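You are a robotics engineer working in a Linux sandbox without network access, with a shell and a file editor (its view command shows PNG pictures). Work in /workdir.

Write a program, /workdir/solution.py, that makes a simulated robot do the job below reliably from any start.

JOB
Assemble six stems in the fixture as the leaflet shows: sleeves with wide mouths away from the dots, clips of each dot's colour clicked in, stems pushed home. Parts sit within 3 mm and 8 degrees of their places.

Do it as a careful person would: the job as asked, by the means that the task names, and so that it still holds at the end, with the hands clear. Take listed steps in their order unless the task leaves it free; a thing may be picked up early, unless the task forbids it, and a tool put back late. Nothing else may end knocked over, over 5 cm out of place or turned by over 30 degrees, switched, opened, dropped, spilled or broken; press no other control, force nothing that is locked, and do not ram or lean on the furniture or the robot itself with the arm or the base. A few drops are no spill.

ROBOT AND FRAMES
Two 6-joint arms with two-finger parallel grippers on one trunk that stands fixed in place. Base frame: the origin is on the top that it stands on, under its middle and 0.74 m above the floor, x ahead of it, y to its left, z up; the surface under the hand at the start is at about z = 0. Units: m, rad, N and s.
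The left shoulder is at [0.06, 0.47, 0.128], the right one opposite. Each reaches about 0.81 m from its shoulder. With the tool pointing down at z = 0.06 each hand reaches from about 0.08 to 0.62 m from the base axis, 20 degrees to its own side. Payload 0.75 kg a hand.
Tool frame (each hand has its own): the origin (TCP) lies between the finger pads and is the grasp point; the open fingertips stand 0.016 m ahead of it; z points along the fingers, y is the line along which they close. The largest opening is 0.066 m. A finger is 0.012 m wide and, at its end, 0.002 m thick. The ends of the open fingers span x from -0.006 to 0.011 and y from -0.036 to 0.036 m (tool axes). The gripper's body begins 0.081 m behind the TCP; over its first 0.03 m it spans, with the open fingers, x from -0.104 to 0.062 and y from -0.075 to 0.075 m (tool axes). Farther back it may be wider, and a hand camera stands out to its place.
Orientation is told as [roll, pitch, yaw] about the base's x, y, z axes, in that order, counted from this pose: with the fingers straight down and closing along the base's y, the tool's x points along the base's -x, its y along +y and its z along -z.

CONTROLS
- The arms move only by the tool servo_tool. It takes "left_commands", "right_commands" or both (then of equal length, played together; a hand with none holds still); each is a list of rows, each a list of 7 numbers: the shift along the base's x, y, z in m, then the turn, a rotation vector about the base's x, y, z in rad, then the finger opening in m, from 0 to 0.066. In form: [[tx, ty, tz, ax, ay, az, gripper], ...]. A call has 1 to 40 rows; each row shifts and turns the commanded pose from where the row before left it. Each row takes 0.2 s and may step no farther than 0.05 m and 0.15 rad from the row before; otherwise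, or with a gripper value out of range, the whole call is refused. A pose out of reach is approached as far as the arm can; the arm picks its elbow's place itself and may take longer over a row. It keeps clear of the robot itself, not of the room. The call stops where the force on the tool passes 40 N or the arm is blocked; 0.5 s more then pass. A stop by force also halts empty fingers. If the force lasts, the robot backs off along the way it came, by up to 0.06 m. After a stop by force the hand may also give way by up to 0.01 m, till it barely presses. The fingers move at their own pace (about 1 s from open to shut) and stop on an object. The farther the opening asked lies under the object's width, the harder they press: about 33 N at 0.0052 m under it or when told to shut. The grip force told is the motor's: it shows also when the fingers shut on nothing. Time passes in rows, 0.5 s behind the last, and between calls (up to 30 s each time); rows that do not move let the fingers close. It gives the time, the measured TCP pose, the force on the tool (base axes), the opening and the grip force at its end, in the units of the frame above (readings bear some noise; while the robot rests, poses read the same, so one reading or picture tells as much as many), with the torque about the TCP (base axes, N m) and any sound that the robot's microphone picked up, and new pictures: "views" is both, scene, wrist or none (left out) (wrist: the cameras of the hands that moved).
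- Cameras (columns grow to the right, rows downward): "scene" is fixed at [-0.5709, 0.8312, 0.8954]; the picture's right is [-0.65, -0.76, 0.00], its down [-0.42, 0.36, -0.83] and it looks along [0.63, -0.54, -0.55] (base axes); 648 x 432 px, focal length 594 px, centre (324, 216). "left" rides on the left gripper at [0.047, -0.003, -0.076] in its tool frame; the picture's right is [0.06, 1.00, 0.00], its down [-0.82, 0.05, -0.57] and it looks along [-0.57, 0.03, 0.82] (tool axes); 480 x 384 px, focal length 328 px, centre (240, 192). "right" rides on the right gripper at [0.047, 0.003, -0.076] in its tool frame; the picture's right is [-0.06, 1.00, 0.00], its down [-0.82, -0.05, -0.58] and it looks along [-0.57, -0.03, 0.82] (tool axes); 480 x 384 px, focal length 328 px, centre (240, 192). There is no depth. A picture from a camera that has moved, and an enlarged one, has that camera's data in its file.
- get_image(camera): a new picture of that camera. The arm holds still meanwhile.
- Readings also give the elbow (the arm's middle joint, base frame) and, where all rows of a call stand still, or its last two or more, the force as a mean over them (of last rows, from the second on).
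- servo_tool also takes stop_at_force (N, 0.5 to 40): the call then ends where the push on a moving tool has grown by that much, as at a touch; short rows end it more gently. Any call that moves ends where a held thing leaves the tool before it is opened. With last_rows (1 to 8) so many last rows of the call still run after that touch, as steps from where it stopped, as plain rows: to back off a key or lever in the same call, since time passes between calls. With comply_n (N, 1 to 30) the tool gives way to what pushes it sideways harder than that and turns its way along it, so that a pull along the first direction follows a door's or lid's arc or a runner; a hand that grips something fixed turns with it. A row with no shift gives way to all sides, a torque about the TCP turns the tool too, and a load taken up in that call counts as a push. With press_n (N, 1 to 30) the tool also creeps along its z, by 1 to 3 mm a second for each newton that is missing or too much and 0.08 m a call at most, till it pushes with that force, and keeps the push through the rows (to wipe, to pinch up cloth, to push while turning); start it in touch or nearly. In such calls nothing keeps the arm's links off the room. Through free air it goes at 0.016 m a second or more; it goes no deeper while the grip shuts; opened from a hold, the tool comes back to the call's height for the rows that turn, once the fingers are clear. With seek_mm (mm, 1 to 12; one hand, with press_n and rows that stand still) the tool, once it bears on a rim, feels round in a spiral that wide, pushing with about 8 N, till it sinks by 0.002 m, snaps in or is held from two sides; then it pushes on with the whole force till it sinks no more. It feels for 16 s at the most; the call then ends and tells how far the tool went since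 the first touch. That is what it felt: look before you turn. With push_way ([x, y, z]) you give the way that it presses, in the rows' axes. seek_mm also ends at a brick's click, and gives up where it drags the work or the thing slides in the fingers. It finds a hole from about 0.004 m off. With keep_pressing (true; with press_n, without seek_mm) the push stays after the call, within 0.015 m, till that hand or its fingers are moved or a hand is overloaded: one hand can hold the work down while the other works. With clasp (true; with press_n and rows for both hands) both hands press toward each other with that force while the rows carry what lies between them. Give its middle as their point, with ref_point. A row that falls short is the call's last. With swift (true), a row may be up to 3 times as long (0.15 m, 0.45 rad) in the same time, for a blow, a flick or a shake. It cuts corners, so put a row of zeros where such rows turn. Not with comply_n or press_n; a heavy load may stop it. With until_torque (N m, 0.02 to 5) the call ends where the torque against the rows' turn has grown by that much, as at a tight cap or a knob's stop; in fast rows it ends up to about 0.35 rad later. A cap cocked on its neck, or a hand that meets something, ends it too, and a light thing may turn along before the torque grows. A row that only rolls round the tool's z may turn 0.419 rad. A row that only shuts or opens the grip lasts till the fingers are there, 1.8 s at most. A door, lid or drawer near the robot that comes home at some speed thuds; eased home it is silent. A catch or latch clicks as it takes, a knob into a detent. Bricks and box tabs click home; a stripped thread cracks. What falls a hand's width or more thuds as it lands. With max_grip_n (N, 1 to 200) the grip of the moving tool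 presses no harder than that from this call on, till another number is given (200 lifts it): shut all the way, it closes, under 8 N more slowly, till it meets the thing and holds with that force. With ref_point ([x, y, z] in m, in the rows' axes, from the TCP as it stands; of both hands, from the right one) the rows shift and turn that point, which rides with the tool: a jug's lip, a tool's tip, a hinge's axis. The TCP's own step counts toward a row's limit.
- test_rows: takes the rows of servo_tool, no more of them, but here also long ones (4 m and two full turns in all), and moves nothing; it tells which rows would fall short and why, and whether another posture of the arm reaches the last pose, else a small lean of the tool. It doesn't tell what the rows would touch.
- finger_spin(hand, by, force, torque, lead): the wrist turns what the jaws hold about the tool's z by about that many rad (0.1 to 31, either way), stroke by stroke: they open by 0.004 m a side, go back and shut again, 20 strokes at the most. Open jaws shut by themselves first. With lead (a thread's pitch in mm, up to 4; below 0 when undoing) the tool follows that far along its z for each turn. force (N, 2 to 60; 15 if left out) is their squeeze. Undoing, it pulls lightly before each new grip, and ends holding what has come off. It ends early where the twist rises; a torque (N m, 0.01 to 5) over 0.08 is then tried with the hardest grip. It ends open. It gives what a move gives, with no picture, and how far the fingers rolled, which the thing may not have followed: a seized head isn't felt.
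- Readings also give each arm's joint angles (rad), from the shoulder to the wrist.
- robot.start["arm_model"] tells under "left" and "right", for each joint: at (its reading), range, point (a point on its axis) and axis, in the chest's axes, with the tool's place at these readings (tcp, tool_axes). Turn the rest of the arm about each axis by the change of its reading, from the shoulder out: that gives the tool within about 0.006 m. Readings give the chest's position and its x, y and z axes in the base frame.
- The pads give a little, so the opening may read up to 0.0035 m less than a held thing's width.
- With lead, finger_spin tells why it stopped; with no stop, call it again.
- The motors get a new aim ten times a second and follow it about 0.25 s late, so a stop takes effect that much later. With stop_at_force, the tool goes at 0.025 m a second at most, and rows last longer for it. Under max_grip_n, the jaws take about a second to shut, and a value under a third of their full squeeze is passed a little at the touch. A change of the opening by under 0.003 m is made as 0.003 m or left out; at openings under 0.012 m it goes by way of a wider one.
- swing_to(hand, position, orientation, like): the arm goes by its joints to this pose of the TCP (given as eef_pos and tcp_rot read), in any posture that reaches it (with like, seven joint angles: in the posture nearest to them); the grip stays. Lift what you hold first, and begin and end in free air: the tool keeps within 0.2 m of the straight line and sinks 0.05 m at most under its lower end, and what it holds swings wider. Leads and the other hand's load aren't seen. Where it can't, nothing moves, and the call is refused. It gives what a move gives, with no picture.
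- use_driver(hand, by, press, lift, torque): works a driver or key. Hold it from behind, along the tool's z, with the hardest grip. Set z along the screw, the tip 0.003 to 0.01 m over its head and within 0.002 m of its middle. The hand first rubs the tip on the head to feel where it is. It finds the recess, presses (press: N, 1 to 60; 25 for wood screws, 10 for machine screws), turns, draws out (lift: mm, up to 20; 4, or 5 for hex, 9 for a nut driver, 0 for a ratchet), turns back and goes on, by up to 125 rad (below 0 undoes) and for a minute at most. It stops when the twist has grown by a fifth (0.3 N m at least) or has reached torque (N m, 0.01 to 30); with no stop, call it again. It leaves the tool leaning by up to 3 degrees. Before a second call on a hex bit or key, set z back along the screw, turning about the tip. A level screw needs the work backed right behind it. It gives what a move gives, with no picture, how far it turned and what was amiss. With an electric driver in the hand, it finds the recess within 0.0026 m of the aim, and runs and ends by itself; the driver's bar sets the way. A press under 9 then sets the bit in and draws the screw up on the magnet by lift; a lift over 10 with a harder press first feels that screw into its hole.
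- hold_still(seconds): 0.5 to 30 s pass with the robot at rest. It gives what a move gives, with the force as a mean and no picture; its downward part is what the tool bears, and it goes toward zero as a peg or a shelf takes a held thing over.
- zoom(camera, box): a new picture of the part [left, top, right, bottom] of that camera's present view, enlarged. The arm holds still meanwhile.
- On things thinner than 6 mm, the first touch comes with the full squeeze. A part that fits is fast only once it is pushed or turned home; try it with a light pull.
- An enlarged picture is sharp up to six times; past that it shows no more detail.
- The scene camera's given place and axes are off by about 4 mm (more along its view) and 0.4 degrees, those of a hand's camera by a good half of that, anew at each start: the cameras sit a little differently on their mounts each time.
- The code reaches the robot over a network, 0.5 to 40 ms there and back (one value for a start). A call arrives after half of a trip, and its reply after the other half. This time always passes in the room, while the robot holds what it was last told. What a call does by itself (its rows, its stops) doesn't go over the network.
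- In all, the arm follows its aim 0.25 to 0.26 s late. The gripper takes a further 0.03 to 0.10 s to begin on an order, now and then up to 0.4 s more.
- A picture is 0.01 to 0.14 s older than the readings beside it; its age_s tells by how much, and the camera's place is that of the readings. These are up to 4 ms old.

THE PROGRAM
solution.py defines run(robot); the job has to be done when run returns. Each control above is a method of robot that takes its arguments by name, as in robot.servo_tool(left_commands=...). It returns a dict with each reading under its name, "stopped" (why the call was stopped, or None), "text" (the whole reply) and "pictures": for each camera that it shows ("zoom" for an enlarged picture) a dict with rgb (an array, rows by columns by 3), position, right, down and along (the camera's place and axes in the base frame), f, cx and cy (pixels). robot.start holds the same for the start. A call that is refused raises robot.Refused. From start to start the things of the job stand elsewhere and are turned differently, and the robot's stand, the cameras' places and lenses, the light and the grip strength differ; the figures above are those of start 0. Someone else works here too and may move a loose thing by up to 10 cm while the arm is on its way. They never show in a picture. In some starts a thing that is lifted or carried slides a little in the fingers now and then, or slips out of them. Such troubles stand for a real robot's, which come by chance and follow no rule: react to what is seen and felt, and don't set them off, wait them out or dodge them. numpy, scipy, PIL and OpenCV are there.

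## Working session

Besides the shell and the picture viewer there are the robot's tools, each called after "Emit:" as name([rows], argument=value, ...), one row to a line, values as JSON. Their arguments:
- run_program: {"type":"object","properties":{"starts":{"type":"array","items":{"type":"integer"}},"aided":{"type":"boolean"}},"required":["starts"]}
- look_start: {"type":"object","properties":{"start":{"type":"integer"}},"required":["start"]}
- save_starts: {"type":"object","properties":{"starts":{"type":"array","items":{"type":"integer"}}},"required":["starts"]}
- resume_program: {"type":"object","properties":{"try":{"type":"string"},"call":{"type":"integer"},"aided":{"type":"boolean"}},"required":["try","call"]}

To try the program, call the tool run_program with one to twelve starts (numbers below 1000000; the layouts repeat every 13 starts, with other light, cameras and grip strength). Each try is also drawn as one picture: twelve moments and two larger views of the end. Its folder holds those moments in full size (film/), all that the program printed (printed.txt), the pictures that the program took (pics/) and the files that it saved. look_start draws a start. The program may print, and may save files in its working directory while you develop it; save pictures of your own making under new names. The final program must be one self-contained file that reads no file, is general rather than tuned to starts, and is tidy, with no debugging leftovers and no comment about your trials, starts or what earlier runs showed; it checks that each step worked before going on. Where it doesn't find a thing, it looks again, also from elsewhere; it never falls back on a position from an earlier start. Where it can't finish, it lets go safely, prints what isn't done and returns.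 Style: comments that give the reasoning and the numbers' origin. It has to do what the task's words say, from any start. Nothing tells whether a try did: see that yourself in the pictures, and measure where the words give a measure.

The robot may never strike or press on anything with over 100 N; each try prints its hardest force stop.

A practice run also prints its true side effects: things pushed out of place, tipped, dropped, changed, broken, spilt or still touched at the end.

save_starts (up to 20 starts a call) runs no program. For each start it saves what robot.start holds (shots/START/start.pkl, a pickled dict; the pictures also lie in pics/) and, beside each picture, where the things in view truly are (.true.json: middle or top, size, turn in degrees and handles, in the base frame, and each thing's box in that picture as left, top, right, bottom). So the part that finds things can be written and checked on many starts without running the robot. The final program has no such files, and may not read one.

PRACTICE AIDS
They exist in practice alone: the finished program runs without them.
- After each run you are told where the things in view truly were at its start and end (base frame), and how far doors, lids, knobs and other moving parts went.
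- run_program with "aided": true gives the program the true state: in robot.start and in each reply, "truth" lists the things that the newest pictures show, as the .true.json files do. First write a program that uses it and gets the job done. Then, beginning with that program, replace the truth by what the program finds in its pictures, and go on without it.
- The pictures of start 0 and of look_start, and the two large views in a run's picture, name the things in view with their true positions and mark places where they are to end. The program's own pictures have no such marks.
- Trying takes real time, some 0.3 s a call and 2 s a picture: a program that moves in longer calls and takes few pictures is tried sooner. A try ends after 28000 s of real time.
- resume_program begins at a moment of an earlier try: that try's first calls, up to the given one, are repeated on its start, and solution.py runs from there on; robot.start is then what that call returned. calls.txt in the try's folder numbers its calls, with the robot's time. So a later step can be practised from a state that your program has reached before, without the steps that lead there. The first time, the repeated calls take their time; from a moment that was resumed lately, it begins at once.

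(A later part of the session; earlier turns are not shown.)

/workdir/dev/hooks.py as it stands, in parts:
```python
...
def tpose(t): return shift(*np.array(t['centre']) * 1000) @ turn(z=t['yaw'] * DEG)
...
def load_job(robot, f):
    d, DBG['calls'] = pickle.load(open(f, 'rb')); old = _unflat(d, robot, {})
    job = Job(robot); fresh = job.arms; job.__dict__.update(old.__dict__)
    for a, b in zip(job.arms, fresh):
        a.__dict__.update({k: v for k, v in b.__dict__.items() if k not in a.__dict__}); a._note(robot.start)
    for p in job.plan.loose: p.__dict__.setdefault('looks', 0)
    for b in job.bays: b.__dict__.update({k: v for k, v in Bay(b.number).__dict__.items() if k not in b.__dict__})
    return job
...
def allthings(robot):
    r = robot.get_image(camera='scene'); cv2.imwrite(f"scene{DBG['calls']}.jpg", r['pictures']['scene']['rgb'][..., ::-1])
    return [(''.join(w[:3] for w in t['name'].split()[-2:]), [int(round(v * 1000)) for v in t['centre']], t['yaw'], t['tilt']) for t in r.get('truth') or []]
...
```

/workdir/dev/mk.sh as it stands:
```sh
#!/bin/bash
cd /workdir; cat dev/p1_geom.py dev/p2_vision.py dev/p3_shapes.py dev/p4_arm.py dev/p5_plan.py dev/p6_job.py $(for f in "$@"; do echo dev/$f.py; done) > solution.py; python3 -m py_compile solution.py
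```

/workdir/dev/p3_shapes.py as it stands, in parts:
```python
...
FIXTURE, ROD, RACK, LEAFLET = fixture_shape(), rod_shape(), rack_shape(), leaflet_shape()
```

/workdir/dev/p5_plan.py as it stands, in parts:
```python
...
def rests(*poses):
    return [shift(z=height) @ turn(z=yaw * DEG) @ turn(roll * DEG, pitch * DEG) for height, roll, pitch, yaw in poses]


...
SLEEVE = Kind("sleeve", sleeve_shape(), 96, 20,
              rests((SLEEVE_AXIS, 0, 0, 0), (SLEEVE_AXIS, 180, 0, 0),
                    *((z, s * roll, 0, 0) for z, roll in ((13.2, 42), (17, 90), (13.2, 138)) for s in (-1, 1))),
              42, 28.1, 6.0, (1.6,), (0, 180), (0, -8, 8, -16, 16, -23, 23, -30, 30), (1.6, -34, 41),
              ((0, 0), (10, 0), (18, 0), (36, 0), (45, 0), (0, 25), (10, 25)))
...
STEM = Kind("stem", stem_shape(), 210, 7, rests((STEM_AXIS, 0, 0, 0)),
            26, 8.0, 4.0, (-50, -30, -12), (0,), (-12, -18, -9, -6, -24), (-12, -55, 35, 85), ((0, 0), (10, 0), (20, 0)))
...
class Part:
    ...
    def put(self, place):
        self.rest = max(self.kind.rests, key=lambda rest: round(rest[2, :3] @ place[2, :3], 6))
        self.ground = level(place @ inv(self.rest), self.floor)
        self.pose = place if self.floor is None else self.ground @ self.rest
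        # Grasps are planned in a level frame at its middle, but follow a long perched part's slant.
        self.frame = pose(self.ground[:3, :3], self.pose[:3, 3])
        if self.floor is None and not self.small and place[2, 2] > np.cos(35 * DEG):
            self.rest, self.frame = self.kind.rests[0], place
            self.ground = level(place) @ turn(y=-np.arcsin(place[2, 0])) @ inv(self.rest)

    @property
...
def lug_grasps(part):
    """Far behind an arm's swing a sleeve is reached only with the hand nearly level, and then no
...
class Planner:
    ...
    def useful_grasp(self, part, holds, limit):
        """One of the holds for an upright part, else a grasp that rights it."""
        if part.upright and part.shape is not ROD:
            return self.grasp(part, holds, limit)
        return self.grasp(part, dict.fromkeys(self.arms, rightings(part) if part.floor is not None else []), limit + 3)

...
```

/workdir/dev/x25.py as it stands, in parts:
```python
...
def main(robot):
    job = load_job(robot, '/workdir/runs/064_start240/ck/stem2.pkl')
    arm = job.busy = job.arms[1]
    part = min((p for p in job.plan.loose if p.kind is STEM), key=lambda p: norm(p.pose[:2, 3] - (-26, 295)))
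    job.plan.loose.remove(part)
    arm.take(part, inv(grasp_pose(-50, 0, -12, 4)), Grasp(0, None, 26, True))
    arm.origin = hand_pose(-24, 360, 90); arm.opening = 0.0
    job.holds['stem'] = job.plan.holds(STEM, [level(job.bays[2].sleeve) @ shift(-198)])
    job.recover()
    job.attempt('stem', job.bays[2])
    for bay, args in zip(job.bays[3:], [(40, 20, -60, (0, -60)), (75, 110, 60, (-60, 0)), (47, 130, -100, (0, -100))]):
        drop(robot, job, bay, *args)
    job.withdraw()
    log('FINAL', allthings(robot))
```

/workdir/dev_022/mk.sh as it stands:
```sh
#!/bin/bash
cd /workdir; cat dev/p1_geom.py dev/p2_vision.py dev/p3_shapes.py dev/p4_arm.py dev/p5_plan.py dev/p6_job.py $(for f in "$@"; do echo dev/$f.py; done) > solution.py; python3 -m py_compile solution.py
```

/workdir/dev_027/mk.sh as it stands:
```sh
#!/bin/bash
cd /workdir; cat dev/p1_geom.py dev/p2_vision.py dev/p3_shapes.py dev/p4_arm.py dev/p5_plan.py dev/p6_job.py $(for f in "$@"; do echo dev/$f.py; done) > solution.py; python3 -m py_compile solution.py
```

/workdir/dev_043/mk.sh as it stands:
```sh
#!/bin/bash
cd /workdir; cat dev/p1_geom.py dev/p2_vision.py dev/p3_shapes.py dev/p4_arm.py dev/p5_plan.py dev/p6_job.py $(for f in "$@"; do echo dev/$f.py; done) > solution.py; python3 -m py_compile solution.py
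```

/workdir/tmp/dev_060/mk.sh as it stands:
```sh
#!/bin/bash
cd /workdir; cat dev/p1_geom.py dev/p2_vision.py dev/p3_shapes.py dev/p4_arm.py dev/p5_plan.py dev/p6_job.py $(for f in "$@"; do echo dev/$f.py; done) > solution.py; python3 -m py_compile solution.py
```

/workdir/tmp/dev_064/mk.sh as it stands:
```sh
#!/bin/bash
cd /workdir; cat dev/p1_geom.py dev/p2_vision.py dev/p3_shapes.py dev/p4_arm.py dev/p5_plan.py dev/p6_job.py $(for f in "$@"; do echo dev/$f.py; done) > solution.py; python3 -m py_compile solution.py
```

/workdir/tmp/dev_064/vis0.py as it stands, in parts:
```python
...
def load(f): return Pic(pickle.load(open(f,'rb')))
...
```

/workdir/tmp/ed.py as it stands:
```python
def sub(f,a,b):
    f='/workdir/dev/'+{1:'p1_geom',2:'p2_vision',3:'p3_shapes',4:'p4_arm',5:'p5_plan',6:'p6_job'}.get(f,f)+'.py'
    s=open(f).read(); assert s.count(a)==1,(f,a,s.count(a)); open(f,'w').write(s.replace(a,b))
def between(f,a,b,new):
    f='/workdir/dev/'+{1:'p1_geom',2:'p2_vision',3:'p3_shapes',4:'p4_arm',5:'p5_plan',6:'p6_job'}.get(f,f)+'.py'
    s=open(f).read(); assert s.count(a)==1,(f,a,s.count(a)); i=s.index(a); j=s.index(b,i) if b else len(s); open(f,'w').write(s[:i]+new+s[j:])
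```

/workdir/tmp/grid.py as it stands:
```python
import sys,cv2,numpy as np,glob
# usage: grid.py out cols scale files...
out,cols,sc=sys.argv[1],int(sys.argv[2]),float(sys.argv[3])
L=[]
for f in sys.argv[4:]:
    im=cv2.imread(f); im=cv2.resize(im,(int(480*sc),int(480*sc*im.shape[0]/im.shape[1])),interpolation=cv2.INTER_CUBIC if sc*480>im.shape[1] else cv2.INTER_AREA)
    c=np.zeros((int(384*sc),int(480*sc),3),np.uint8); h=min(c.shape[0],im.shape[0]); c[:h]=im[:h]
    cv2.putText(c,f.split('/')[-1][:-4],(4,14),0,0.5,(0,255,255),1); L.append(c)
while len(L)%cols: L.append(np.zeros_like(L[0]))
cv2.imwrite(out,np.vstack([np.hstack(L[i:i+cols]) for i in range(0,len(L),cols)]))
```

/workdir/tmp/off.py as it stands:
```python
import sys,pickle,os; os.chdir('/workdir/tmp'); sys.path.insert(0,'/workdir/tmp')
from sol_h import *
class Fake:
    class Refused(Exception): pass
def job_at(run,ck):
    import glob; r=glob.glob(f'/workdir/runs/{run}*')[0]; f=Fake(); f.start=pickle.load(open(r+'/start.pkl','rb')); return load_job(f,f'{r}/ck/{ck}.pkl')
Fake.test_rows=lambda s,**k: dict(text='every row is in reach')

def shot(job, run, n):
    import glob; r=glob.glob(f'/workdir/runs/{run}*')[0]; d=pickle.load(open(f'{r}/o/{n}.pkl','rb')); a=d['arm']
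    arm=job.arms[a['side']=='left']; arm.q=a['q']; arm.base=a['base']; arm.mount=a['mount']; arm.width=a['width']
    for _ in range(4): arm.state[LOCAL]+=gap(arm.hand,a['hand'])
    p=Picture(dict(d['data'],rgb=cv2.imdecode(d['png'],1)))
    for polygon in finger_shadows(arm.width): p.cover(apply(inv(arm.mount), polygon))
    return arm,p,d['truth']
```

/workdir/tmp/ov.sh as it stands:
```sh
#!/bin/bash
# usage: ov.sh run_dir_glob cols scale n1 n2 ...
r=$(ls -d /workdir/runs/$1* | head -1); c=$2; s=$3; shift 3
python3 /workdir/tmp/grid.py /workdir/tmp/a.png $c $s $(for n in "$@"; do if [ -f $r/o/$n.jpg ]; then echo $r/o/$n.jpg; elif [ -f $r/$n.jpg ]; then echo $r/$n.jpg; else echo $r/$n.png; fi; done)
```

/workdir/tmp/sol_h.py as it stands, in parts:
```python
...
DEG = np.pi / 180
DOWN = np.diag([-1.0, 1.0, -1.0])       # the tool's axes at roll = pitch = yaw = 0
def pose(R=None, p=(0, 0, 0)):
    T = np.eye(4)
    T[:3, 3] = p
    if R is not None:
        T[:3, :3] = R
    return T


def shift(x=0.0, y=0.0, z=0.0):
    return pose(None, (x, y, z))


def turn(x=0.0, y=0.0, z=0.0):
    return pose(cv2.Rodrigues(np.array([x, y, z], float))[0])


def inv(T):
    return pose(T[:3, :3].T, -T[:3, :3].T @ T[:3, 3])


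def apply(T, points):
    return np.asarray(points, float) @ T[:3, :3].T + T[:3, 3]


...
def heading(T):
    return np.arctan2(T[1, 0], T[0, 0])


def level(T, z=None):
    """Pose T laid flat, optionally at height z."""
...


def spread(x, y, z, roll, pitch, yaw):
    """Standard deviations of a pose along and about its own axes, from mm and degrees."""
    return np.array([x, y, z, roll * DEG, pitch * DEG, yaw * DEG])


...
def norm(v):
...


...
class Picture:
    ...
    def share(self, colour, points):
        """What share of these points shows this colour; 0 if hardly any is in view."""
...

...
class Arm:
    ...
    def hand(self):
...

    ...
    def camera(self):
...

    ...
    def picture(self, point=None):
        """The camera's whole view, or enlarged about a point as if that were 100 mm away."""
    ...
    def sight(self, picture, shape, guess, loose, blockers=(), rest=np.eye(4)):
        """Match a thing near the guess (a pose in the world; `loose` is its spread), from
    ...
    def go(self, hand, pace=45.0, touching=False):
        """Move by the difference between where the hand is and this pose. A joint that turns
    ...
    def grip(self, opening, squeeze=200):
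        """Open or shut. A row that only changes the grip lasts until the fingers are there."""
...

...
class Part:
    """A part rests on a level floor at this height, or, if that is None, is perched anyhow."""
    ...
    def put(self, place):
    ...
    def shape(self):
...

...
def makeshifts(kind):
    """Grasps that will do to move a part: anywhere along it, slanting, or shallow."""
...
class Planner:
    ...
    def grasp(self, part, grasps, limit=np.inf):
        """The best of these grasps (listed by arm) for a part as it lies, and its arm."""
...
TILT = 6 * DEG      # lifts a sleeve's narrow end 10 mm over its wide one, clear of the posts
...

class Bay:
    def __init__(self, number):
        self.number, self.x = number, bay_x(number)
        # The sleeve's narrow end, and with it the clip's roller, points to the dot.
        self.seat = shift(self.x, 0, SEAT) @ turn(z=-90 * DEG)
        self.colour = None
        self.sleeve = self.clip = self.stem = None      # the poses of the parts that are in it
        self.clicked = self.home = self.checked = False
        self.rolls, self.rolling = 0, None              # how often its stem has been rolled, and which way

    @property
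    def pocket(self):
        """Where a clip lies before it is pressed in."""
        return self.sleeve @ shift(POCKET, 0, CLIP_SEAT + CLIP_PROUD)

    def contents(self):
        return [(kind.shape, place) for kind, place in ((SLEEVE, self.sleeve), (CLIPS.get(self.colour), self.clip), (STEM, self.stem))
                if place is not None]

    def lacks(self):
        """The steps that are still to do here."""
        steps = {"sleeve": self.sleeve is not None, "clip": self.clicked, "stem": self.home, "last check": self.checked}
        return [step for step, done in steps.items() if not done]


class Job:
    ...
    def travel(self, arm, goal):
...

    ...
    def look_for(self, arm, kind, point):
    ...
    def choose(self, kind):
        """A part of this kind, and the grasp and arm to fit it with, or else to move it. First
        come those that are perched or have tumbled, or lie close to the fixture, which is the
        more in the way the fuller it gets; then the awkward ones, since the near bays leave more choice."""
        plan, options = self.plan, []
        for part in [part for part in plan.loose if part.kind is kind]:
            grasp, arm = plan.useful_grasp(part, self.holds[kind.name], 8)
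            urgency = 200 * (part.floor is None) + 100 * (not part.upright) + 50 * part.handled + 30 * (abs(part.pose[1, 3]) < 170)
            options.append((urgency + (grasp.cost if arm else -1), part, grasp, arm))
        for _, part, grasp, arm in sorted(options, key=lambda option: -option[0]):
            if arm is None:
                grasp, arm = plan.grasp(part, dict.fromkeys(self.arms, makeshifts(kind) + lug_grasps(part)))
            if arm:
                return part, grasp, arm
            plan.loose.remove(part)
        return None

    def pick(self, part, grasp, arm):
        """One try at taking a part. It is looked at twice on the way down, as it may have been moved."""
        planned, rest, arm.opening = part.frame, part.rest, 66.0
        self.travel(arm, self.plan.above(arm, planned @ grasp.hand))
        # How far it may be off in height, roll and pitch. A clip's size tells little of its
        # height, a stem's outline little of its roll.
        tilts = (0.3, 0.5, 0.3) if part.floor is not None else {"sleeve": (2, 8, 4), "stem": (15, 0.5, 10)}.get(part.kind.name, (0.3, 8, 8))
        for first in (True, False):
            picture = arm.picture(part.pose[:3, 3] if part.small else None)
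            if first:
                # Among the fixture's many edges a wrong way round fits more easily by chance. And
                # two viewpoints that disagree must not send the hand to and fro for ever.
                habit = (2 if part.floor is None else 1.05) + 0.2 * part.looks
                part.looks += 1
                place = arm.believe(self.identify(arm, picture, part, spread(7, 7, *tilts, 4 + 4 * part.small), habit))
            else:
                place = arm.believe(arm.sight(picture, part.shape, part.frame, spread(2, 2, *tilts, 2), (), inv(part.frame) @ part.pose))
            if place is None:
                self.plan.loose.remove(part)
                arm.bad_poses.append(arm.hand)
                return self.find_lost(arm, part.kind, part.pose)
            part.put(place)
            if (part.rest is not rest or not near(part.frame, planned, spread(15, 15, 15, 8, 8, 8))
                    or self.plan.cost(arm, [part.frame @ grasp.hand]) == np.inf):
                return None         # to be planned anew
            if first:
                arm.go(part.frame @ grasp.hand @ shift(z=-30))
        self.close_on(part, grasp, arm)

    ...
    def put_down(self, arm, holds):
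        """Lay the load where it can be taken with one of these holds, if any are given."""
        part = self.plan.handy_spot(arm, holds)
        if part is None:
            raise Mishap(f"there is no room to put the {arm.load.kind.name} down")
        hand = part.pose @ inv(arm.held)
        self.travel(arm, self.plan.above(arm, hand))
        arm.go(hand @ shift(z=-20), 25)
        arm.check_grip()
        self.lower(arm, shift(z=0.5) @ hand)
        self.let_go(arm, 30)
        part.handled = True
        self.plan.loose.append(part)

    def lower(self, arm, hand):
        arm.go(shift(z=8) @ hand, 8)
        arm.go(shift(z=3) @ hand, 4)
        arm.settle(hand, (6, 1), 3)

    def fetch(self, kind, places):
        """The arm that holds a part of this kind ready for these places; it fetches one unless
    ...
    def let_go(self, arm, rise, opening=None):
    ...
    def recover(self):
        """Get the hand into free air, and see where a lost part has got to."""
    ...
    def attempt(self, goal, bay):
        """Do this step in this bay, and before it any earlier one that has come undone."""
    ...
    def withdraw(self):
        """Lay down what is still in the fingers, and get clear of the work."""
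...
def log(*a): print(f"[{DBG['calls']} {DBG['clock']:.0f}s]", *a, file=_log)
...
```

Emit:
resume_program(try="064_start240", call=662, aided=true)

```text
start 240: the program ran to its end; ended at 1195 s after 64 calls; force stops 0; side effects: none; picture: runs/067_start240/film.png
truly, at the start (base frame, m): large grey sleeve middle [0.097, -0.259, 0.013], turned -104.0 degrees; thick orange stem middle [0.121, 0.318, 0.006], turned -147.0 degrees; large grey sleeve middle [0.241, -0.484, 0.013], turned 41.0 degrees; thick orange stem middle [0.143, 0.177, 0.006], turned 8.0 degrees; large grey sleeve middle [0.084, -0.012, 0.013], turned -95.0 degrees; thick orange stem middle [0.29, 0.297, 0.006], turned -91.0 degrees; large grey sleeve middle [0.327, -0.377, 0.013], turned 5.0 degrees; thick orange stem middle [0.34, 0.246, 0.006], turned -83.0 degrees; large grey sleeve middle [0.6, -0.348, 0.013], turned 52.0 degrees; thick orange stem middle [0.385, 0.297, 0.006], turned -89.0 degrees; large grey sleeve middle [0.419, -0.268, 0.013], turned 85.0 degrees; thick orange stem middle [0.453, 0.244, 0.006], turned -90.0 degrees; leaflet middle [0.587, 0.012, 0.133], turned -92.0 degrees; clip board middle [0.215, -0.249, 0.008], turned -88.0 degrees
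truly, at the end (base frame, m): large grey sleeve middle [0.435, 0.002, 0.043], turned -90.0 degrees; thick orange stem middle [0.121, 0.318, 0.006], turned -147.0 degrees; large grey sleeve middle [0.291, 0.001, 0.043], turned -90.0 degrees; thick orange stem middle [0.106, 0.247, 0.006], turned 11.0 degrees; large grey sleeve middle [0.194, 0.001, 0.043], turned -90.0 degrees; thick orange stem middle [0.269, 0.224, 0.007], turned -66.0 degrees; large grey sleeve middle [0.387, 0.002, 0.043], turned -90.0 degrees; thick orange stem middle [0.34, 0.246, 0.006], turned -83.0 degrees; large grey sleeve middle [0.243, 0.001, 0.043], turned -90.0 degrees; thick orange stem middle [0.243, -0.031, 0.04], turned -90.0 degrees; large grey sleeve middle [0.339, 0.002, 0.043], turned -90.0 degrees; thick orange stem middle [0.195, -0.031, 0.04], turned -90.0 degrees; blue clip middle [0.243, -0.002, 0.055], turned -91.0 degrees; green clip middle [0.291, -0.002, 0.055], turned -91.0 degrees; clip board middle [0.215, -0.249, 0.008], turned -88.0 degrees; leaflet middle [0.587, 0.012, 0.133], turned -92.0 degrees
```

```bash
cd /workdir/tmp; cat > t68.py <<'EOF'
from off import *
import glob
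job=job_at('064_start240','stem2')
ns=sorted(int(os.path.basename(f)[:-4]) for f in glob.glob('/workdir/runs/067_start240/o/*.pkl'))
for n in ns:
    if n<692: continue
    arm,p,tr=shot(job,'067_start240',n)
    out=[]
    for T,k in [(arm.base@tpose(t),t['tilt']) for t in tr if 'stem' in t['name'] and t['centre'][0]>0.2 and t['centre'][2]<0.02]:
        r=[arm.sight(p,STEM.shape,level(T,0)@shift(3,-3)@turn(z=end*DEG),spread(9,4,.3,.5,.3,2),(),STEM.rests[0]@turn(roll*DEG)) for end in (0,180) for roll in (0,90)]
        out.append(f'tilt {k:3d} wh {r[0].whole:.2f} '+' '.join(f'{s.merit:4.0f}' for s in r))
    print(n,f'z{arm.hand[2,3]:.0f} y{heading(arm.hand@pose(DOWN))/DEG:5.0f}',' | '.join(out))
EOF
python3 t68.py
```

```text
695 z189 y  -90 tilt  90 wh 1.00  124  134   73   89 | tilt   1 wh 1.00  153  131   54   63
697 z185 y  -30 tilt  90 wh 1.00  125  125   67   85 | tilt   1 wh 0.71  119  122   55   52
699 z181 y   -0 tilt  90 wh 0.61  104  105   50   49 | tilt   1 wh 0.77  117  118   50   46
701 z258 y   30 tilt  90 wh 1.00  127  140   77   84 | tilt   1 wh 1.00  160  137   76   75
703 z183 y   90 tilt  90 wh 1.00  101  115   70   89 | tilt   1 wh 1.00  124  110   67   75
705 z266 y -120 tilt  90 wh 1.00  125  145   80   97 | tilt   1 wh 0.65   96   77   79   80
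707 z126 y   15 tilt  90 wh 0.48   69   66   50   50 | tilt   1 wh 1.00  141  123   60   59
709 z261 y  -60 tilt  90 wh 1.00  134  130   87  110 | tilt   1 wh 0.57  116  113   62   61
711 z183 y   60 tilt  90 wh 1.00  117  121   65   74 | tilt   1 wh 0.64  116  102   81   84
713 z183 y  120 tilt  90 wh 1.00  109  122   73   94 | tilt   1 wh 1.00  136  122   71   93
715 z186 y    1 tilt  90 wh 0.70   78   75   64   66 | tilt   1 wh 1.00  156  122   69   68
717 z87 y  114 tilt  90 wh 0.65   78   91   80   82 | tilt   1 wh 0.31   47   49   42   40
719 z92 y  114 tilt  90 wh 0.65   68   87   81   82 | tilt   1 wh 0.13   29   29   29   29
721 z92 y  114 tilt  90 wh 0.64   56   77   77   79 | tilt   1 wh 0.14   30   30   29   29
723 z94 y  -65 tilt  90 wh 0.53  101  101   60   58 | tilt   1 wh 0.65  108  107   33   34
725 z87 y  -66 tilt  90 wh 0.52   94   95   50   53 | tilt   1 wh 0.51   93   92   34   37
```

```bash
cd /workdir; cat > tmp/e.py <<'EOF'
import sys; sys.path.insert(0,'/workdir/tmp')
from ed import *
sub(5, '''            self.rest, self.frame = self.kind.rests[0], place
            self.ground = level(place) @ turn(y=-np.arcsin(place[2, 0])) @ inv(self.rest)
''', '''            self.rest, self.frame, self.ground = self.kind.rests[0], place, place @ inv(self.kind.rests[0])
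''')
sub(6, '''        self.lower(arm, shift(z=0.5) @ hand)
        self.let_go(arm, 30)
        part.handled = True
        self.plan.loose.append(part)
''', '''        self.lower(arm, shift(z=0.5) @ hand)
        ends_known = arm.load.shape is not ROD
        self.let_go(arm, 30)
        if ends_known:
            part.handled = True
            self.plan.loose.append(part)
        else:
            self.look_for(arm, part.kind, part.pose[:3, 3])
''')
sub('x25', '''DUMMY''', '') if 0 else None
EOF
python3 tmp/e.py; sed -i 's/arm = job.busy = job.arms\[1\]$/arm = job.busy = job.arms[1]; DBG["calls"] = 662/' dev/x25.py; dev/mk.sh hooks x25
```

```text
(no output)
```

Emit:
resume_program(try="064_start240", call=662, aided=true)

```text
start 240: the program crashed; ended at 1610 s after 191 calls; force stops 0; side effects: sb stem3 is still touched; picture: runs/068_start240/film.png
truly, at the start (base frame, m): large grey sleeve middle [0.097, -0.259, 0.013], turned -104.0 degrees; thick orange stem middle [0.121, 0.318, 0.006], turned -147.0 degrees; large grey sleeve middle [0.241, -0.484, 0.013], turned 41.0 degrees; thick orange stem middle [0.143, 0.177, 0.006], turned 8.0 degrees; large grey sleeve middle [0.084, -0.012, 0.013], turned -95.0 degrees; thick orange stem middle [0.29, 0.297, 0.006], turned -91.0 degrees; large grey sleeve middle [0.327, -0.377, 0.013], turned 5.0 degrees; thick orange stem middle [0.34, 0.246, 0.006], turned -83.0 degrees; large grey sleeve middle [0.6, -0.348, 0.013], turned 52.0 degrees; thick orange stem middle [0.385, 0.297, 0.006], turned -89.0 degrees; large grey sleeve middle [0.419, -0.268, 0.013], turned 85.0 degrees; thick orange stem middle [0.453, 0.244, 0.006], turned -90.0 degrees; leaflet middle [0.587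, 0.012, 0.133], turned -92.0 degrees; clip board middle [0.215, -0.249, 0.008], turned -88.0 degrees
truly, at the end (base frame, m): large grey sleeve middle [0.435, 0.002, 0.043], turned -90.0 degrees; thick orange stem middle [0.121, 0.318, 0.006], turned -147.0 degrees; large grey sleeve middle [0.291, 0.001, 0.043], turned -90.0 degrees; thick orange stem middle [0.106, 0.247, 0.006], turned 11.0 degrees; large grey sleeve middle [0.194, 0.001, 0.043], turned -90.0 degrees; thick orange stem middle [0.29, -0.031, 0.04], turned -90.0 degrees; large grey sleeve middle [0.387, 0.001, 0.043], turned -90.0 degrees; thick orange stem middle [0.377, -0.023, 0.102], turned -66.0 degrees; large grey sleeve middle [0.243, 0.001, 0.043], turned -90.0 degrees; thick orange stem middle [0.243, -0.031, 0.04], turned -90.0 degrees; large grey sleeve middle [0.339, 0.002, 0.043], turned -90.0 degrees; thick orange stem middle [0.195, -0.031, 0.04], turned -90.0 degrees; red clip middle [0.194, -0.002, 0.055], turned -92.0 degrees; blue clip middle [0.339, -0.001, 0.055], turned -89.0 degrees; green clip middle [0.387, -0.002, 0.055], turned -92.0 degrees; blue clip middle [0.243, -0.002, 0.055], turned -91.0 degrees
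Bay 4: there is no room to put the stem down.
Bay 4: there is no room to put the stem down.
Bay 4: there is no room to put the stem down.
Bay 4: there is no room to put the stem down.
Bay 4: there is no room to put the stem down.
Bay 4: there is no room to put the stem down.
Bay 4: there is no room to put the stem down.
Bay 4: there is no room to put the stem down.
Bay 4: there is no room to put the stem down.
Bay 4: there is no room to put the stem down.
Bay 4: there is no room to put the stem down.
Bay 4: there is no room to put the stem down.
Traceback (most recent call last):
  File "solution.py", line 2209, in run
    try: main(Spy(robot))
         ~~~~^^^^^^^^^^^^
  File "solution.py", line 2232, in main
    drop(robot, job, bay, *args)
    ~~~~^^^^^^^^^^^^^^^^^^^^^^^^
  File "solution.py", line 2219, in drop
    job.attempt('stem', bay)
    ~~~~~~~~~~~^^^^^^^^^^^^^
  File "solution.py", line 2174, in g
    r = f(*a, **k)
  File "solution.py", line 2036, in attempt
    raise Mishap(f"bay {bay.number + 1} can't be finished")
<run_path>.Mishap: bay 4 can't be finished
```

```bash
cd /workdir; grep "STEP\|MISHAP\|CHOSE\|TRUTH dr\|known\|felt\|located (" runs/068_start240/log.txt | grep -v "located (0.0" | cut -c1-200 | sed -n '/TRUTH dr/,$p' | head -32
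```

```text
[810 1307s] TRUTH dropped [('oraste', [121, 318, 6], -147.0, 1), ('oraste', [106, 247, 6], 11.0, 1), ('oraste', [290, -31, 40], -90.0, 180), ('oraste', [354, 20, 60], -66.0, 0), ('oraste', [243, -31, 
[814 1310s]  known [('stem', [-173, 174], 8, 0, 0.72), ('stem', [63, -17], 114, 0, 0.89)]
[814 1310s] STEP stem 3 real 117s
[814 1310s]  CHOSE ('stem', '(63.1,-17.2,35.1|0.0,-0.0,114.4)', 'right', 0.8, '(-12.0,0.0,-4.0|0.0,0.0,180.0)', 'SHUNT')
[817 1319s]   located (56.6,-20.4,55.7|-0.0,-1.6,114.2) score 0.85 hand (67.8,-28.3,86.4|-1.1,-1.0,-65.2)
[817 1319s]  CHOSE ('stem', '(56.6,-20.4,55.7|-0.0,-1.6,114.2)', 'right', 0.5, '(-12.0,0.0,-4.0|0.0,0.0,180.0)', 'SHUNT')
[818 1319s]   located (57.0,-21.0,56.8|0.0,-8.1,114.1) score 0.83 hand (67.8,-28.3,86.4|-1.1,-1.0,-65.2)
[820 1321s]   located (57.2,-21.1,57.7|-0.0,-5.9,114.3) score 0.85 hand (66.6,-36.2,80.3|-0.0,8.2,-66.9)
[827 1327s]   felt (60.2,-33.0,54.9|-0.2,6.1,-65.6)
[831 1333s] MISHAP there is no room to put the stem down
[833 1358s] MISHAP there is no room to put the stem down
[835 1385s] MISHAP there is no room to put the stem down
[837 1411s] MISHAP there is no room to put the stem down
[839 1436s] MISHAP there is no room to put the stem down
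[841 1460s] MISHAP there is no room to put the stem down
[843 1485s] MISHAP there is no room to put the stem down
[845 1508s] MISHAP there is no room to put the stem down
[847 1534s] MISHAP there is no room to put the stem down
[849 1562s] MISHAP there is no room to put the stem down
[851 1587s] MISHAP there is no room to put the stem down
[853 1610s] MISHAP there is no room to put the stem down
[853 1610s] MISHAP bay 4 can't be finished
```

```bash
cd /workdir; dev/mk.sh hooks; cp solution.py tmp/sol_h.py; cd tmp; cat > t69.py <<'EOF'
from off import *
import time
job=job_at('068_start240','stem3'); plan=job.plan; R,L=job.arms
plan.loose=[p for p in plan.loose if p.floor is not None]
holds=job.holds['stem']; print({a.side:len(h) for a,h in holds.items()})
for y in (-200,-160,-130,100,130,170):
    row=[]
    for x in (-200,-100,0,50):
        part=Part(STEM,shift(x,y,5.5),0)
        row.append(' '.join(f"{min(plan.grasp(part,{a:g})[0].cost,99):4.1f}" for a,g in ((R,makeshifts(STEM)),(L,makeshifts(STEM)),(L,holds[L]))))
    print(y,' | '.join(row))
EOF
timeout 550 python3 t69.py
```

```text
{'right': 0, 'left': 14}
-200  1.4 99.0 99.0 |  1.4 99.0 99.0 |  0.5 99.0 99.0 |  0.5 99.0 99.0
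-160  1.4 14.0 99.0 |  2.2 99.0 99.0 |  1.4 99.0 99.0 |  0.5 99.0 99.0
-130  2.4 11.0 99.0 |  2.2 16.7 99.0 |  1.4 99.0 99.0 |  0.5 99.0 99.0
100  8.8  2.7 99.0 | 99.0  2.2 99.0 | 99.0  3.1 99.0 | 99.0  0.5  2.7
130 11.4  1.5 99.0 |  8.3  0.5  3.2 | 13.0  0.5  0.2 | 15.8  0.5  0.2
170 17.4  1.4 99.0 | 16.4  2.2 99.0 | 17.3  0.5  0.0 | 99.0  0.5  0.0
```

```bash
cd /workdir; cat > tmp/e.py <<'EOF'
import sys; sys.path.insert(0,'/workdir/tmp')
from ed import *
sub(6, '''        plan, options = self.plan, []
''', '''        plan, holds, options = self.plan, self.holds[kind.name], []
''')
sub(6, '''plan.useful_grasp(part, self.holds[kind.name], 8)''', '''plan.useful_grasp(part, holds, 8)''')
sub(6, '''                grasp, arm = plan.grasp(part, dict.fromkeys(self.arms, makeshifts(kind) + lug_grasps(part)))
''', '''                # There are few places that both arms reach, so the one that can fit it had better move it.
                spares = makeshifts(kind) + lug_grasps(part)
                grasp, arm = plan.grasp(part, {arm: [spare._replace(cost=spare.cost + 6 * (not holds[arm])) for spare in spares]
                                               for arm in self.arms})
''')
EOF
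python3 tmp/e.py; dev/mk.sh hooks x25
```

```text
(no output)
```

Emit:
resume_program(try="064_start240", call=662, aided=true)

```text
start 240: the program ran to its end; ended at 1769 s after 503 calls; force stops 0; side effects: none; picture: runs/069_start240/film.png
truly, at the start (base frame, m): large grey sleeve middle [0.097, -0.259, 0.013], turned -104.0 degrees; thick orange stem middle [0.121, 0.318, 0.006], turned -147.0 degrees; large grey sleeve middle [0.241, -0.484, 0.013], turned 41.0 degrees; thick orange stem middle [0.143, 0.177, 0.006], turned 8.0 degrees; large grey sleeve middle [0.084, -0.012, 0.013], turned -95.0 degrees; thick orange stem middle [0.29, 0.297, 0.006], turned -91.0 degrees; large grey sleeve middle [0.327, -0.377, 0.013], turned 5.0 degrees; thick orange stem middle [0.34, 0.246, 0.006], turned -83.0 degrees; large grey sleeve middle [0.6, -0.348, 0.013], turned 52.0 degrees; thick orange stem middle [0.385, 0.297, 0.006], turned -89.0 degrees; large grey sleeve middle [0.419, -0.268, 0.013], turned 85.0 degrees; thick orange stem middle [0.453, 0.244, 0.006], turned -90.0 degrees; leaflet middle [0.587, 0.012, 0.133], turned -92.0 degrees; clip board middle [0.215, -0.249, 0.008], turned -88.0 degrees
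truly, at the end (base frame, m): large grey sleeve middle [0.435, 0.002, 0.043], turned -90.0 degrees; thick orange stem middle [0.436, -0.031, 0.04], turned -89.0 degrees; large grey sleeve middle [0.292, 0.001, 0.043], turned -90.0 degrees; thick orange stem middle [0.387, -0.031, 0.04], turned -90.0 degrees; large grey sleeve middle [0.194, 0.001, 0.043], turned -90.0 degrees; thick orange stem middle [0.292, -0.031, 0.04], turned -90.0 degrees; large grey sleeve middle [0.387, 0.001, 0.043], turned -90.0 degrees; thick orange stem middle [0.339, -0.031, 0.04], turned -90.0 degrees; large grey sleeve middle [0.243, 0.002, 0.043], turned -90.0 degrees; thick orange stem middle [0.243, -0.031, 0.04], turned -89.0 degrees; large grey sleeve middle [0.339, 0.002, 0.043], turned -90.0 degrees; thick orange stem middle [0.195, -0.031, 0.04], turned -90.0 degrees; green clip middle [0.387, -0.002, 0.055], turned -92.0 degrees; red clip middle [0.435, -0.001, 0.055], turned -90.0 degrees; clip board middle [0.215, -0.249, 0.008], turned -88.0 degrees; cordless inspection lamp middle [0.05, 0.739, 0.238], turned -145.0 degrees
Bay 4: the stem has slipped out.
```

```bash
cd /workdir; grep "MISHAP\|CHOSE\|TRUTH dr\|known\|felt\|FINAL" runs/069_start240/log.txt | python3 -c "
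import sys,re
for l in sys.stdin:
    if 'TRUTH' in l or 'FINAL' in l: l=l[:22]+str([t for t in eval(l[l.index('[(')-0:]) if 'ste' in t[0] and t[1][2]>9 and ('FINAL' in l or abs(t[1][1]+31)>3)])
    print(l.strip()[:260 if 'FINAL' in l else 150])" | sed -n '/TRUTH dr/,$p'
```

```text
[832 1344s] TRUTH drop[('oraste', [351, 76, 41], -59.0, 19)]
[836 1346s]  known [('stem', [-173, 174], 8, 0, 0.72), ('stem', [69, 32], 126, 0, 0.73)]
[836 1346s]  CHOSE ('stem', '(69.4,32.2,35.1|-0.0,0.1,126.6)', 'left', 1.4, '(35.0,0.0,-4.0|0.0,0.0,180.0)', 'SHUNT')
[838 1349s]  CHOSE ('stem', '(63.3,29.1,53.8|-0.6,12.4,121.1)', 'left', 0.5, '(-12.0,0.0,-4.0|0.0,0.0,180.0)', 'SHUNT')
[849 1359s]   felt (68.7,18.1,58.6|0.4,-6.2,-59.5)
[854 1368s] MISHAP the stem has slipped out
[858 1371s]  known [('stem', [-173, 174], 8, 0, 0.72), ('stem', [7, 108], 1, 0, 0.78)]
[858 1371s]  CHOSE ('stem', '(7.3,108.4,5.5|0.0,0.0,1.2)', 'left', 0.4, '(-48.7,0.0,-3.2|0.0,-9.0,0.0)', 'square')
[870 1383s]   felt (-44.9,106.8,0.9|-0.2,-8.5,1.9)
[908 1432s]  CHOSE ('stem', '(-173.4,174.2,5.5|0.0,0.0,8.0)', 'left', 1.4, '(35.0,0.0,-4.0|0.0,0.0,0.0)', 'SHUNT')
[912 1444s]  known [('stem', [-210, 245], 10, 0, 0.69), ('stem', [-196, 317], -146, 0, 0.51)]
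[912 1444s]  CHOSE ('stem', '(-210.4,244.7,5.5|0.0,0.0,10.4)', 'left', 2.8, '(-15.8,0.0,-1.7|0.0,28.0,0.0)', 'SHUNT')
[923 1460s]   felt (-225.6,240.9,3.3|-0.2,28.3,10.6)
[934 1476s]  CHOSE ('stem', '(-95.3,214.8,5.5|0.0,0.0,9.9)', 'left', 1.5, '(-48.7,0.0,-3.2|0.0,-9.0,0.0)', 'square')
[946 1489s]   felt (-142.6,205.6,1.5|-0.1,-8.9,9.8)
[955 1500s] TRUTH drop[('oraste', [388, 98, 36], 63.0, 18)]
[959 1504s]  known [('stem', [-196, 317], -146, 0, 0.51), ('stem', [67, 84], 67, 0, 0.76)]
[959 1504s]  CHOSE ('stem', '(67.4,83.7,35.1|-0.0,0.0,67.1)', 'left', 0.5, '(-12.0,0.0,-4.0|0.0,0.0,0.0)', 'SHUNT')
[961 1507s]  CHOSE ('stem', '(66.9,85.8,39.1|-0.5,18.1,63.7)', 'left', 0.5, '(-12.0,0.0,-4.0|0.0,0.0,0.0)', 'SHUNT')
[972 1516s]   felt (59.6,73.6,36.6|-0.6,19.0,63.4)
[988 1537s]  known [('stem', [-196, 317], -146, 0, 0.51), ('stem', [102, 225], 63, 0, 0.79)]
[988 1537s]  CHOSE ('stem', '(101.6,224.5,5.5|0.0,0.0,63.2)', 'left', 0.0, '(-48.3,0.0,-3.0|0.0,-12.0,0.0)', 'square')
[1000 1548s]   felt (78.7,180.3,1.7|0.1,-12.0,63.3)
[1037 1598s]  CHOSE ('stem', '(-196.1,317.0,5.5|0.0,0.0,-146.8)', 'left', 6.7, '(35.0,-1.1,-3.1|20.0,0.0,180.0)', 'SHUNT')
[1048 1614s]   felt (-222.0,299.4,3.8|20.2,0.2,32.8)
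[1060 1630s]  CHOSE ('stem', '(-142.7,255.8,5.5|0.0,0.0,-146.7)', 'left', 0.8, '(-47.5,0.0,-2.5|0.0,-18.0,0.0)', 'square')
[1073 1646s]   felt (-103.9,277.4,2.2|0.1,-18.5,-147.5)
[1082 1658s] TRUTH dro[('oraste', [359, 136, 29], -87.0, 168)]
[1086 1662s]  known [('stem', [44, 115], 93, 0, 0.87)]
[1086 1662s]  CHOSE ('stem', '(44.3,115.1,35.1|-0.0,0.0,93.5)', 'left', 0.5, '(-12.0,0.0,-4.0|0.0,0.0,0.0)', 'SHUNT')
[1088 1670s]  CHOSE ('stem', '(44.0,116.3,36.0|-0.0,13.0,93.3)', 'left', 0.5, '(-12.0,0.0,-4.0|0.0,0.0,0.0)', 'SHUNT')
[1099 1680s]   felt (45.8,101.6,25.9|-0.0,9.0,93.0)
[1115 1701s]  known [('stem', [60, 180], -146, 0, 0.74)]
[1115 1701s]  CHOSE ('stem', '(59.7,180.1,5.5|0.0,0.0,-146.4)', 'left', 0.0, '(-48.3,0.0,-3.0|0.0,-12.0,0.0)', 'square')
[1127 1717s]   felt (98.7,204.1,1.8|0.4,-11.8,-146.7)
[1165 1769s] FINAL [('[('oraste', [436, -31, 40], -89.0, 180), ('oraste', [387, -31, 40], -90.0, 0), ('oraste', [292, -31, 40], -90.0, 180), ('oraste', [339, -31, 40], -90.0, 0), ('oraste', [243, -31, 40], -89.0, 0), ('oraste', [195, -31, 40], -90.0, 0)]
```

```bash
cd /workdir; cat > tmp/e.py <<'EOF'
import sys; sys.path.insert(0,'/workdir/tmp')
from ed import *
sub(6, '''            part.put(place)
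            if (part.rest''', '''            part.put(centred(picture, arm.camera, place) if part.shape is ROD and first else place)
            if (part.rest''')
sub(6, '''class Bay:
''', '''def centred(picture, camera, rod):
    """A rod's pose slid along it just so far that a whole stem overhangs no end that is in sight."""
    return max((rod @ shift(x) for x in sorted(range(-70, 71, 10), key=abs)),
               key=lambda place: round(picture.share("orange", apply(inv(camera) @ place, 1.15 * STEM.shape.core)), 1))


class Bay:
''')
EOF
python3 tmp/e.py; dev/mk.sh hooks; cp solution.py tmp/sol_h.py; cd tmp; cat > t70.py <<'EOF'
from off import *
job=job_at('064_start240','stem2')
import re
for run in ('069_start240','068_start240'):
  for l in open(f'/workdir/runs/{run}/log.txt'):
    m=re.match(r'\[(\d+) .*match rod pic(\d+)',l)
    if m and m[2]!=globals().get('last'):
        last=m[2]; arm,p,tr=shot(job,run,int(last))
        d=pickle.load(open(f'/workdir/runs/{run}/o/{last}.pkl','rb')); P=arm.camera@max((m for m in d['ms'] if m['name']=='rod'),key=lambda m:m['merit'])['pose']
        T=min((arm.base@tpose(t) for t in tr if 'stem' in t['name'] and abs(t['centre'][1]+0.031)>0.004),key=lambda t:norm((t-P)[:3,3]))
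        print(run[:3],last,f'z{arm.hand[2,3]:.0f}',apply(inv(P),T[:3,3]).round(),'->',apply(inv(centred(p,arm.camera,P)),T[:3,3]).round())
EOF
python3 t70.py
```

```text
069 665 z179 [-5. -8. -9.] -> [-15.  -8.  -9.]
069 667 z182 [-1. -8. -9.] -> [-11.  -8.  -9.]
069 669 z95 [-1. -8. -5.] -> [-1. -8. -5.]
069 671 z87 [-1. -8. -3.] -> [-1. -8. -3.]
069 673 z56 [-1. -7.  1.] -> [-1. -7.  1.]
069 836 z152 [48. -3.  6.] -> [28. -3.  6.]
069 838 z89 [49. -5. -2.] -> [ 9. -5. -2.]
069 840 z88 [-48.   5. -16.] -> [  2.   5. -16.]
069 842 z93 [ 48.  -5. -19.] -> [ -2.  -5. -19.]
069 959 z179 [-15.   7.   1.] -> [-15.   7.   1.]
069 961 z91 [14. -8.  2.] -> [14. -8.  2.]
069 963 z88 [14. -8.  1.] -> [14. -8.  1.]
069 965 z70 [14. -8.  1.] -> [14. -8.  1.]
069 1086 z179 [-17.   8.  -6.] -> [-17.   8.  -6.]
069 1088 z89 [17. -8. -3.] -> [17. -8. -3.]
069 1090 z93 [-17.   8.  -3.] -> [-67.   8.  -3.]
069 1092 z62 [17. -7. -0.] -> [17. -7. -0.]
068 665 z179 [ 4.  7. -9.] -> [14.  7. -9.]
068 667 z182 [-0. -8. -9.] -> [-10.  -8.  -9.]
068 669 z95 [-0. -8. -5.] -> [-0. -8. -5.]
068 671 z86 [ 0.  8. -3.] -> [10.  8. -3.]
068 673 z57 [-0. -7.  1.] -> [-0. -7.  1.]
068 814 z153 [-37.  -1.  25.] -> [-37.  -1.  25.]
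068 817 z86 [47. -6.  3.] -> [ 7. -6.  3.]
068 818 z86 [-47.   5.  -3.] -> [-17.   5.  -3.]
068 820 z80 [48. -5. -3.] -> [ 8. -5. -3.]
```

```bash
cd /workdir; tmp/ov.sh 069_start240 3 0.8 1088 1090 840 && echo ok
```

```text
ok
```

View /workdir/tmp/a.png

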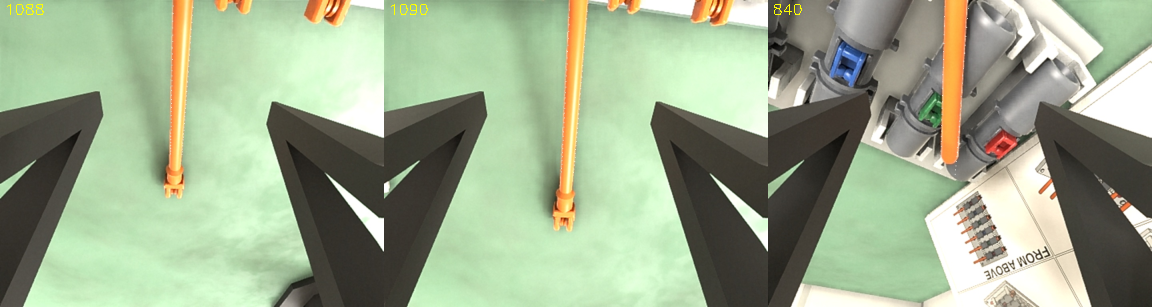

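```bash
cd /workdir; cat > tmp/e.py <<'EOF'
import sys; sys.path.insert(0,'/workdir/tmp')
from ed import *
between(6, 'def centred(', 'class Bay:', '''def centred(picture, camera, rod):
    """A rod's pose slid along it just so far that a whole stem overhangs no end that is in sight."""
    flanks = list(product(range(-100, 101, 5), (-3, 3), [0]))       # its middle may glare
    return max((rod @ shift(x) for x in sorted(range(-70, 71, 10), key=abs)),
               key=lambda place: min(picture.share("orange", apply(inv(camera) @ place, flanks)), 0.95))


''')
EOF
python3 tmp/e.py; dev/mk.sh hooks; cp solution.py tmp/sol_h.py; cd tmp; python3 t70.py | awk '{printf "%s ; ", $0} END{print ""}'
```

```text
069 665 z179 [-5. -8. -9.] -> [-15.  -8.  -9.] ; 069 667 z182 [-1. -8. -9.] -> [-11.  -8.  -9.] ; 069 669 z95 [-1. -8. -5.] -> [-11.  -8.  -5.] ; 069 671 z87 [-1. -8. -3.] -> [69. -8. -3.] ; 069 673 z56 [-1. -7.  1.] -> [-1. -7.  1.] ; 069 836 z152 [48. -3.  6.] -> [38. -3.  6.] ; 069 838 z89 [49. -5. -2.] -> [ 9. -5. -2.] ; 069 840 z88 [-48.   5. -16.] -> [  2.   5. -16.] ; 069 842 z93 [ 48.  -5. -19.] -> [ -2.  -5. -19.] ; 069 959 z179 [-15.   7.   1.] -> [-15.   7.   1.] ; 069 961 z91 [14. -8.  2.] -> [54. -8.  2.] ; 069 963 z88 [14. -8.  1.] -> [14. -8.  1.] ; 069 965 z70 [14. -8.  1.] -> [24. -8.  1.] ; 069 1086 z179 [-17.   8.  -6.] -> [-7.  8. -6.] ; 069 1088 z89 [17. -8. -3.] -> [87. -8. -3.] ; 069 1090 z93 [-17.   8.  -3.] -> [-57.   8.  -3.] ; 069 1092 z62 [17. -7. -0.] -> [17. -7. -0.] ; 068 665 z179 [ 4.  7. -9.] -> [14.  7. -9.] ; 068 667 z182 [-0. -8. -9.] -> [-10.  -8.  -9.] ; 068 669 z95 [-0. -8. -5.] -> [-10.  -8.  -5.] ; 068 671 z86 [ 0.  8. -3.] -> [10.  8. -3.] ; 068 673 z57 [-0. -7.  1.] -> [-0. -7.  1.] ; 068 814 z153 [-37.  -1.  25.] -> [-37.  -1.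  25.] ; 068 817 z86 [47. -6.  3.] -> [17. -6.  3.] ; 068 818 z86 [-47.   5.  -3.] -> [-27.   5.  -3.] ; 068 820 z80 [48. -5. -3.] -> [18. -5. -3.] ; 
```

```bash
cd /workdir; cat > tmp/e.py <<'EOF'
import sys; sys.path.insert(0,'/workdir/tmp')
from ed import *
between(6, 'def centred(', 'class Bay:', '''def centred(picture, camera, rod):
    """A rod's pose slid along it just so far that a whole stem overhangs no end that is in sight."""
    def bare(x):
        across = apply(inv(camera) @ rod, [(x, y, 0) for y in (-3, 0, 3)])
        return picture.share("table", across) + picture.share("grey", across) > 0.9

    beyond = np.array([x for x in range(-175, 176, 5) if bare(x)])
    return rod @ shift(min(range(-70, 71, 10), key=lambda x: np.sum(np.abs(beyond - x) < 105) + abs(x) / 10))


''')
EOF
python3 tmp/e.py; dev/mk.sh hooks; cp solution.py tmp/sol_h.py; cd tmp; python3 t70.py | sed 's/\[ */[/g' | awk '{printf "%s %s %s ; ", $2,$4,$8} END{print ""}'
```

```text
665 [-5. [-5. ; 667 [-1. [-1. ; 669 [-1. [-1. ; 671 [-1. [-1. ; 673 [-1. [-1. ; 836 [48. [48. ; 838 [49. [19. ; 840 [-48. [2. ; 842 [48. [8. ; 959 [-15. [-15. ; 961 [14. [14. ; 963 [14. [14. ; 965 [14. [14. ; 1086 [-17. [-7. ; 1088 [17. [17. ; 1090 [-17. [-17. ; 1092 [17. [17. ; 665 [4. [14. ; 667 [-0. [-0. ; 669 [-0. [-0. ; 671 [0. [0. ; 673 [-0. [-0. ; 814 [-37. [-37. ; 817 [47. [17. ; 818 [-47. [-27. ; 820 [48. [18. ; 
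```

```bash
cd /workdir; grep CHECKPOINT runs/064_start241/log.txt | tr '\n' ' '; cat > dev/x27.py <<'EOF'
def drop(robot, job, bay, x, y, yaw, on):
    arm = job.fetch(SLEEVE, [bay.seat, bay.seat @ shift(z=26) @ turn(y=-TILT)])
    hand = shift(x, y, 92) @ turn(z=yaw * DEG) @ inv(arm.held)
    job.travel(arm, hand); arm.grip(50); arm.go(shift(z=15) @ hand); arm.grip(0)
    arm.go(shift(*on, 15) @ hand)
    log('TRUTH dropped', [t for t in allthings(robot) if 'sle' in t[0]])
    job.recover()
    job.attempt('sleeve', bay)

def main(robot):
    job = load_job(robot, '/workdir/runs/064_start241/ck/sleeve2.pkl')
    for bay, args in zip(job.bays[2:], [(30, -50, -70, (-30, 60)), (60, 10, -120, (-20, 30)), (-20, -40, -60, (70, 40)), (50, -75, -100, (40, 70))]):
        drop(robot, job, bay, *args)
    job.withdraw()
    log('FINAL', allthings(robot))
EOF
dev/mk.sh hooks x27
```

```text
[69 166s] CHECKPOINT sleeve0 69 [98 218s] CHECKPOINT clip0 98 [129 256s] CHECKPOINT stem0 129 [184 331s] CHECKPOINT sleeve1 184 [209 371s] CHECKPOINT sleeve2 209 [232 411s] CHECKPOINT sleeve3 232 [256 447s] CHECKPOINT sleeve4 256 [281 486s] CHECKPOINT sleeve5 281 [326 568s] CHECKPOINT clip1 326 [363 617s] CHECKPOINT clip2 363 [412 694s] CHECKPOINT clip3 412 [444 731s] CHECKPOINT clip4 444 [505 816s] CHECKPOINT clip5 505 [535 856s] CHECKPOINT stem1 535 [587 928s] CHECKPOINT stem2 587 [635 994s] CHECKPOINT stem3 635 [683 1060s] CHECKPOINT stem4 683 [732 1125s] CHECKPOINT stem5 732 [806 1221s] CHECKPOINT check5 806 [808 1225s] CHECKPOINT check4 808 [811 1230s] CHECKPOINT check3 811 [814 1236s] CHECKPOINT check2 814 [817 1242s] CHECKPOINT check1 817 [820 1248s] CHECKPOINT check0 820 
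```

Emit:
resume_program(try="064_start241", call=209, aided=true)

```text
start 241: the program crashed; ended at 1364 s after 436 calls; force stops 0; side effects: none; picture: runs/070_start241/film.png
truly, at the start (base frame, m): large grey sleeve middle [0.34, -0.191, 0.013], turned -87.0 degrees; thick orange stem middle [0.214, 0.333, 0.006], turned -96.0 degrees; large grey sleeve middle [0.303, -0.414, 0.013], turned 54.0 degrees; thick orange stem middle [0.147, 0.191, 0.006], turned -98.0 degrees; large grey sleeve middle [0.426, -0.428, 0.013], turned 1.0 degrees; thick orange stem middle [0.292, 0.357, 0.006], turned -86.0 degrees; large grey sleeve middle [-0.004, -0.236, 0.013], turned 74.0 degrees; thick orange stem middle [0.34, 0.399, 0.006], turned -94.0 degrees; large grey sleeve middle [0.432, -0.166, 0.013], turned -64.0 degrees; thick orange stem middle [0.385, 0.297, 0.006], turned -89.0 degrees; large grey sleeve middle [0.473, -0.281, 0.013], turned -168.0 degrees; thick orange stem middle [0.489, 0.413, 0.006], turned -91.0 degrees; clip board middle [0.2, -0.3, 0.008], turned -96.0 degrees; cordless inspection lamp middle [0.051, 0.739, 0.238], turned -145.0 degrees; cordless inspection lamp switch middle [0.054, 0.654, 0.032], slid to -0.0 (shut 0.0, open 0.002)
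truly, at the end (base frame, m): large grey sleeve middle [0.339, 0.002, 0.043], turned -90.0 degrees; thick orange stem middle [0.214, 0.333, 0.006], turned -96.0 degrees; large grey sleeve middle [0.338, -0.102, 0.031], turned -91.0 degrees; thick orange stem middle [0.195, -0.031, 0.04], turned -90.0 degrees; large grey sleeve middle [0.243, 0.002, 0.043], turned -90.0 degrees; thick orange stem middle [0.292, 0.357, 0.006], turned -86.0 degrees; large grey sleeve middle [0.386, 0.001, 0.043], turned -90.0 degrees; thick orange stem middle [0.34, 0.399, 0.006], turned -94.0 degrees; large grey sleeve middle [0.194, 0.001, 0.043], turned -90.0 degrees; thick orange stem middle [0.385, 0.297, 0.006], turned -89.0 degrees; large grey sleeve middle [0.291, 0.002, 0.043], turned -90.0 degrees; thick orange stem middle [0.489, 0.413, 0.006], turned -91.0 degrees; red clip middle [0.211, -0.206, 0.02], turned -96.0 degrees; blue clip middle [0.202, -0.281, 0.02], turned -96.0 degrees; green clip middle [0.194, -0.357, 0.02], turned -96.0 degrees; blue clip middle [0.198, -0.319, 0.02], turned -96.0 degrees
truly, parts that move: cordless inspection lamp switch slides from 0 (shut) to 2 (open) mm: -0 at the start, -0 to -0 on the way, -0 at the end
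Traceback (most recent call last):
  File "solution.py", line 2222, in run
    try: main(Spy(robot))
         ~~~~^^^^^^^^^^^^
  File "solution.py", line 2237, in main
    drop(robot, job, bay, *args)
    ~~~~^^^^^^^^^^^^^^^^^^^^^^^^
  File "solution.py", line 2226, in drop
    arm = job.fetch(SLEEVE, [bay.seat, bay.seat @ shift(z=26) @ turn(y=-TILT)])
  File "solution.py", line 1745, in fetch
    self.search(kind)
    ~~~~~~~~~~~^^^^^^
  File "solution.py", line 1591, in search
    raise Mishap(f"no {kind.name} is to be found")
<run_path>.Mishap: no sleeve is to be found
```

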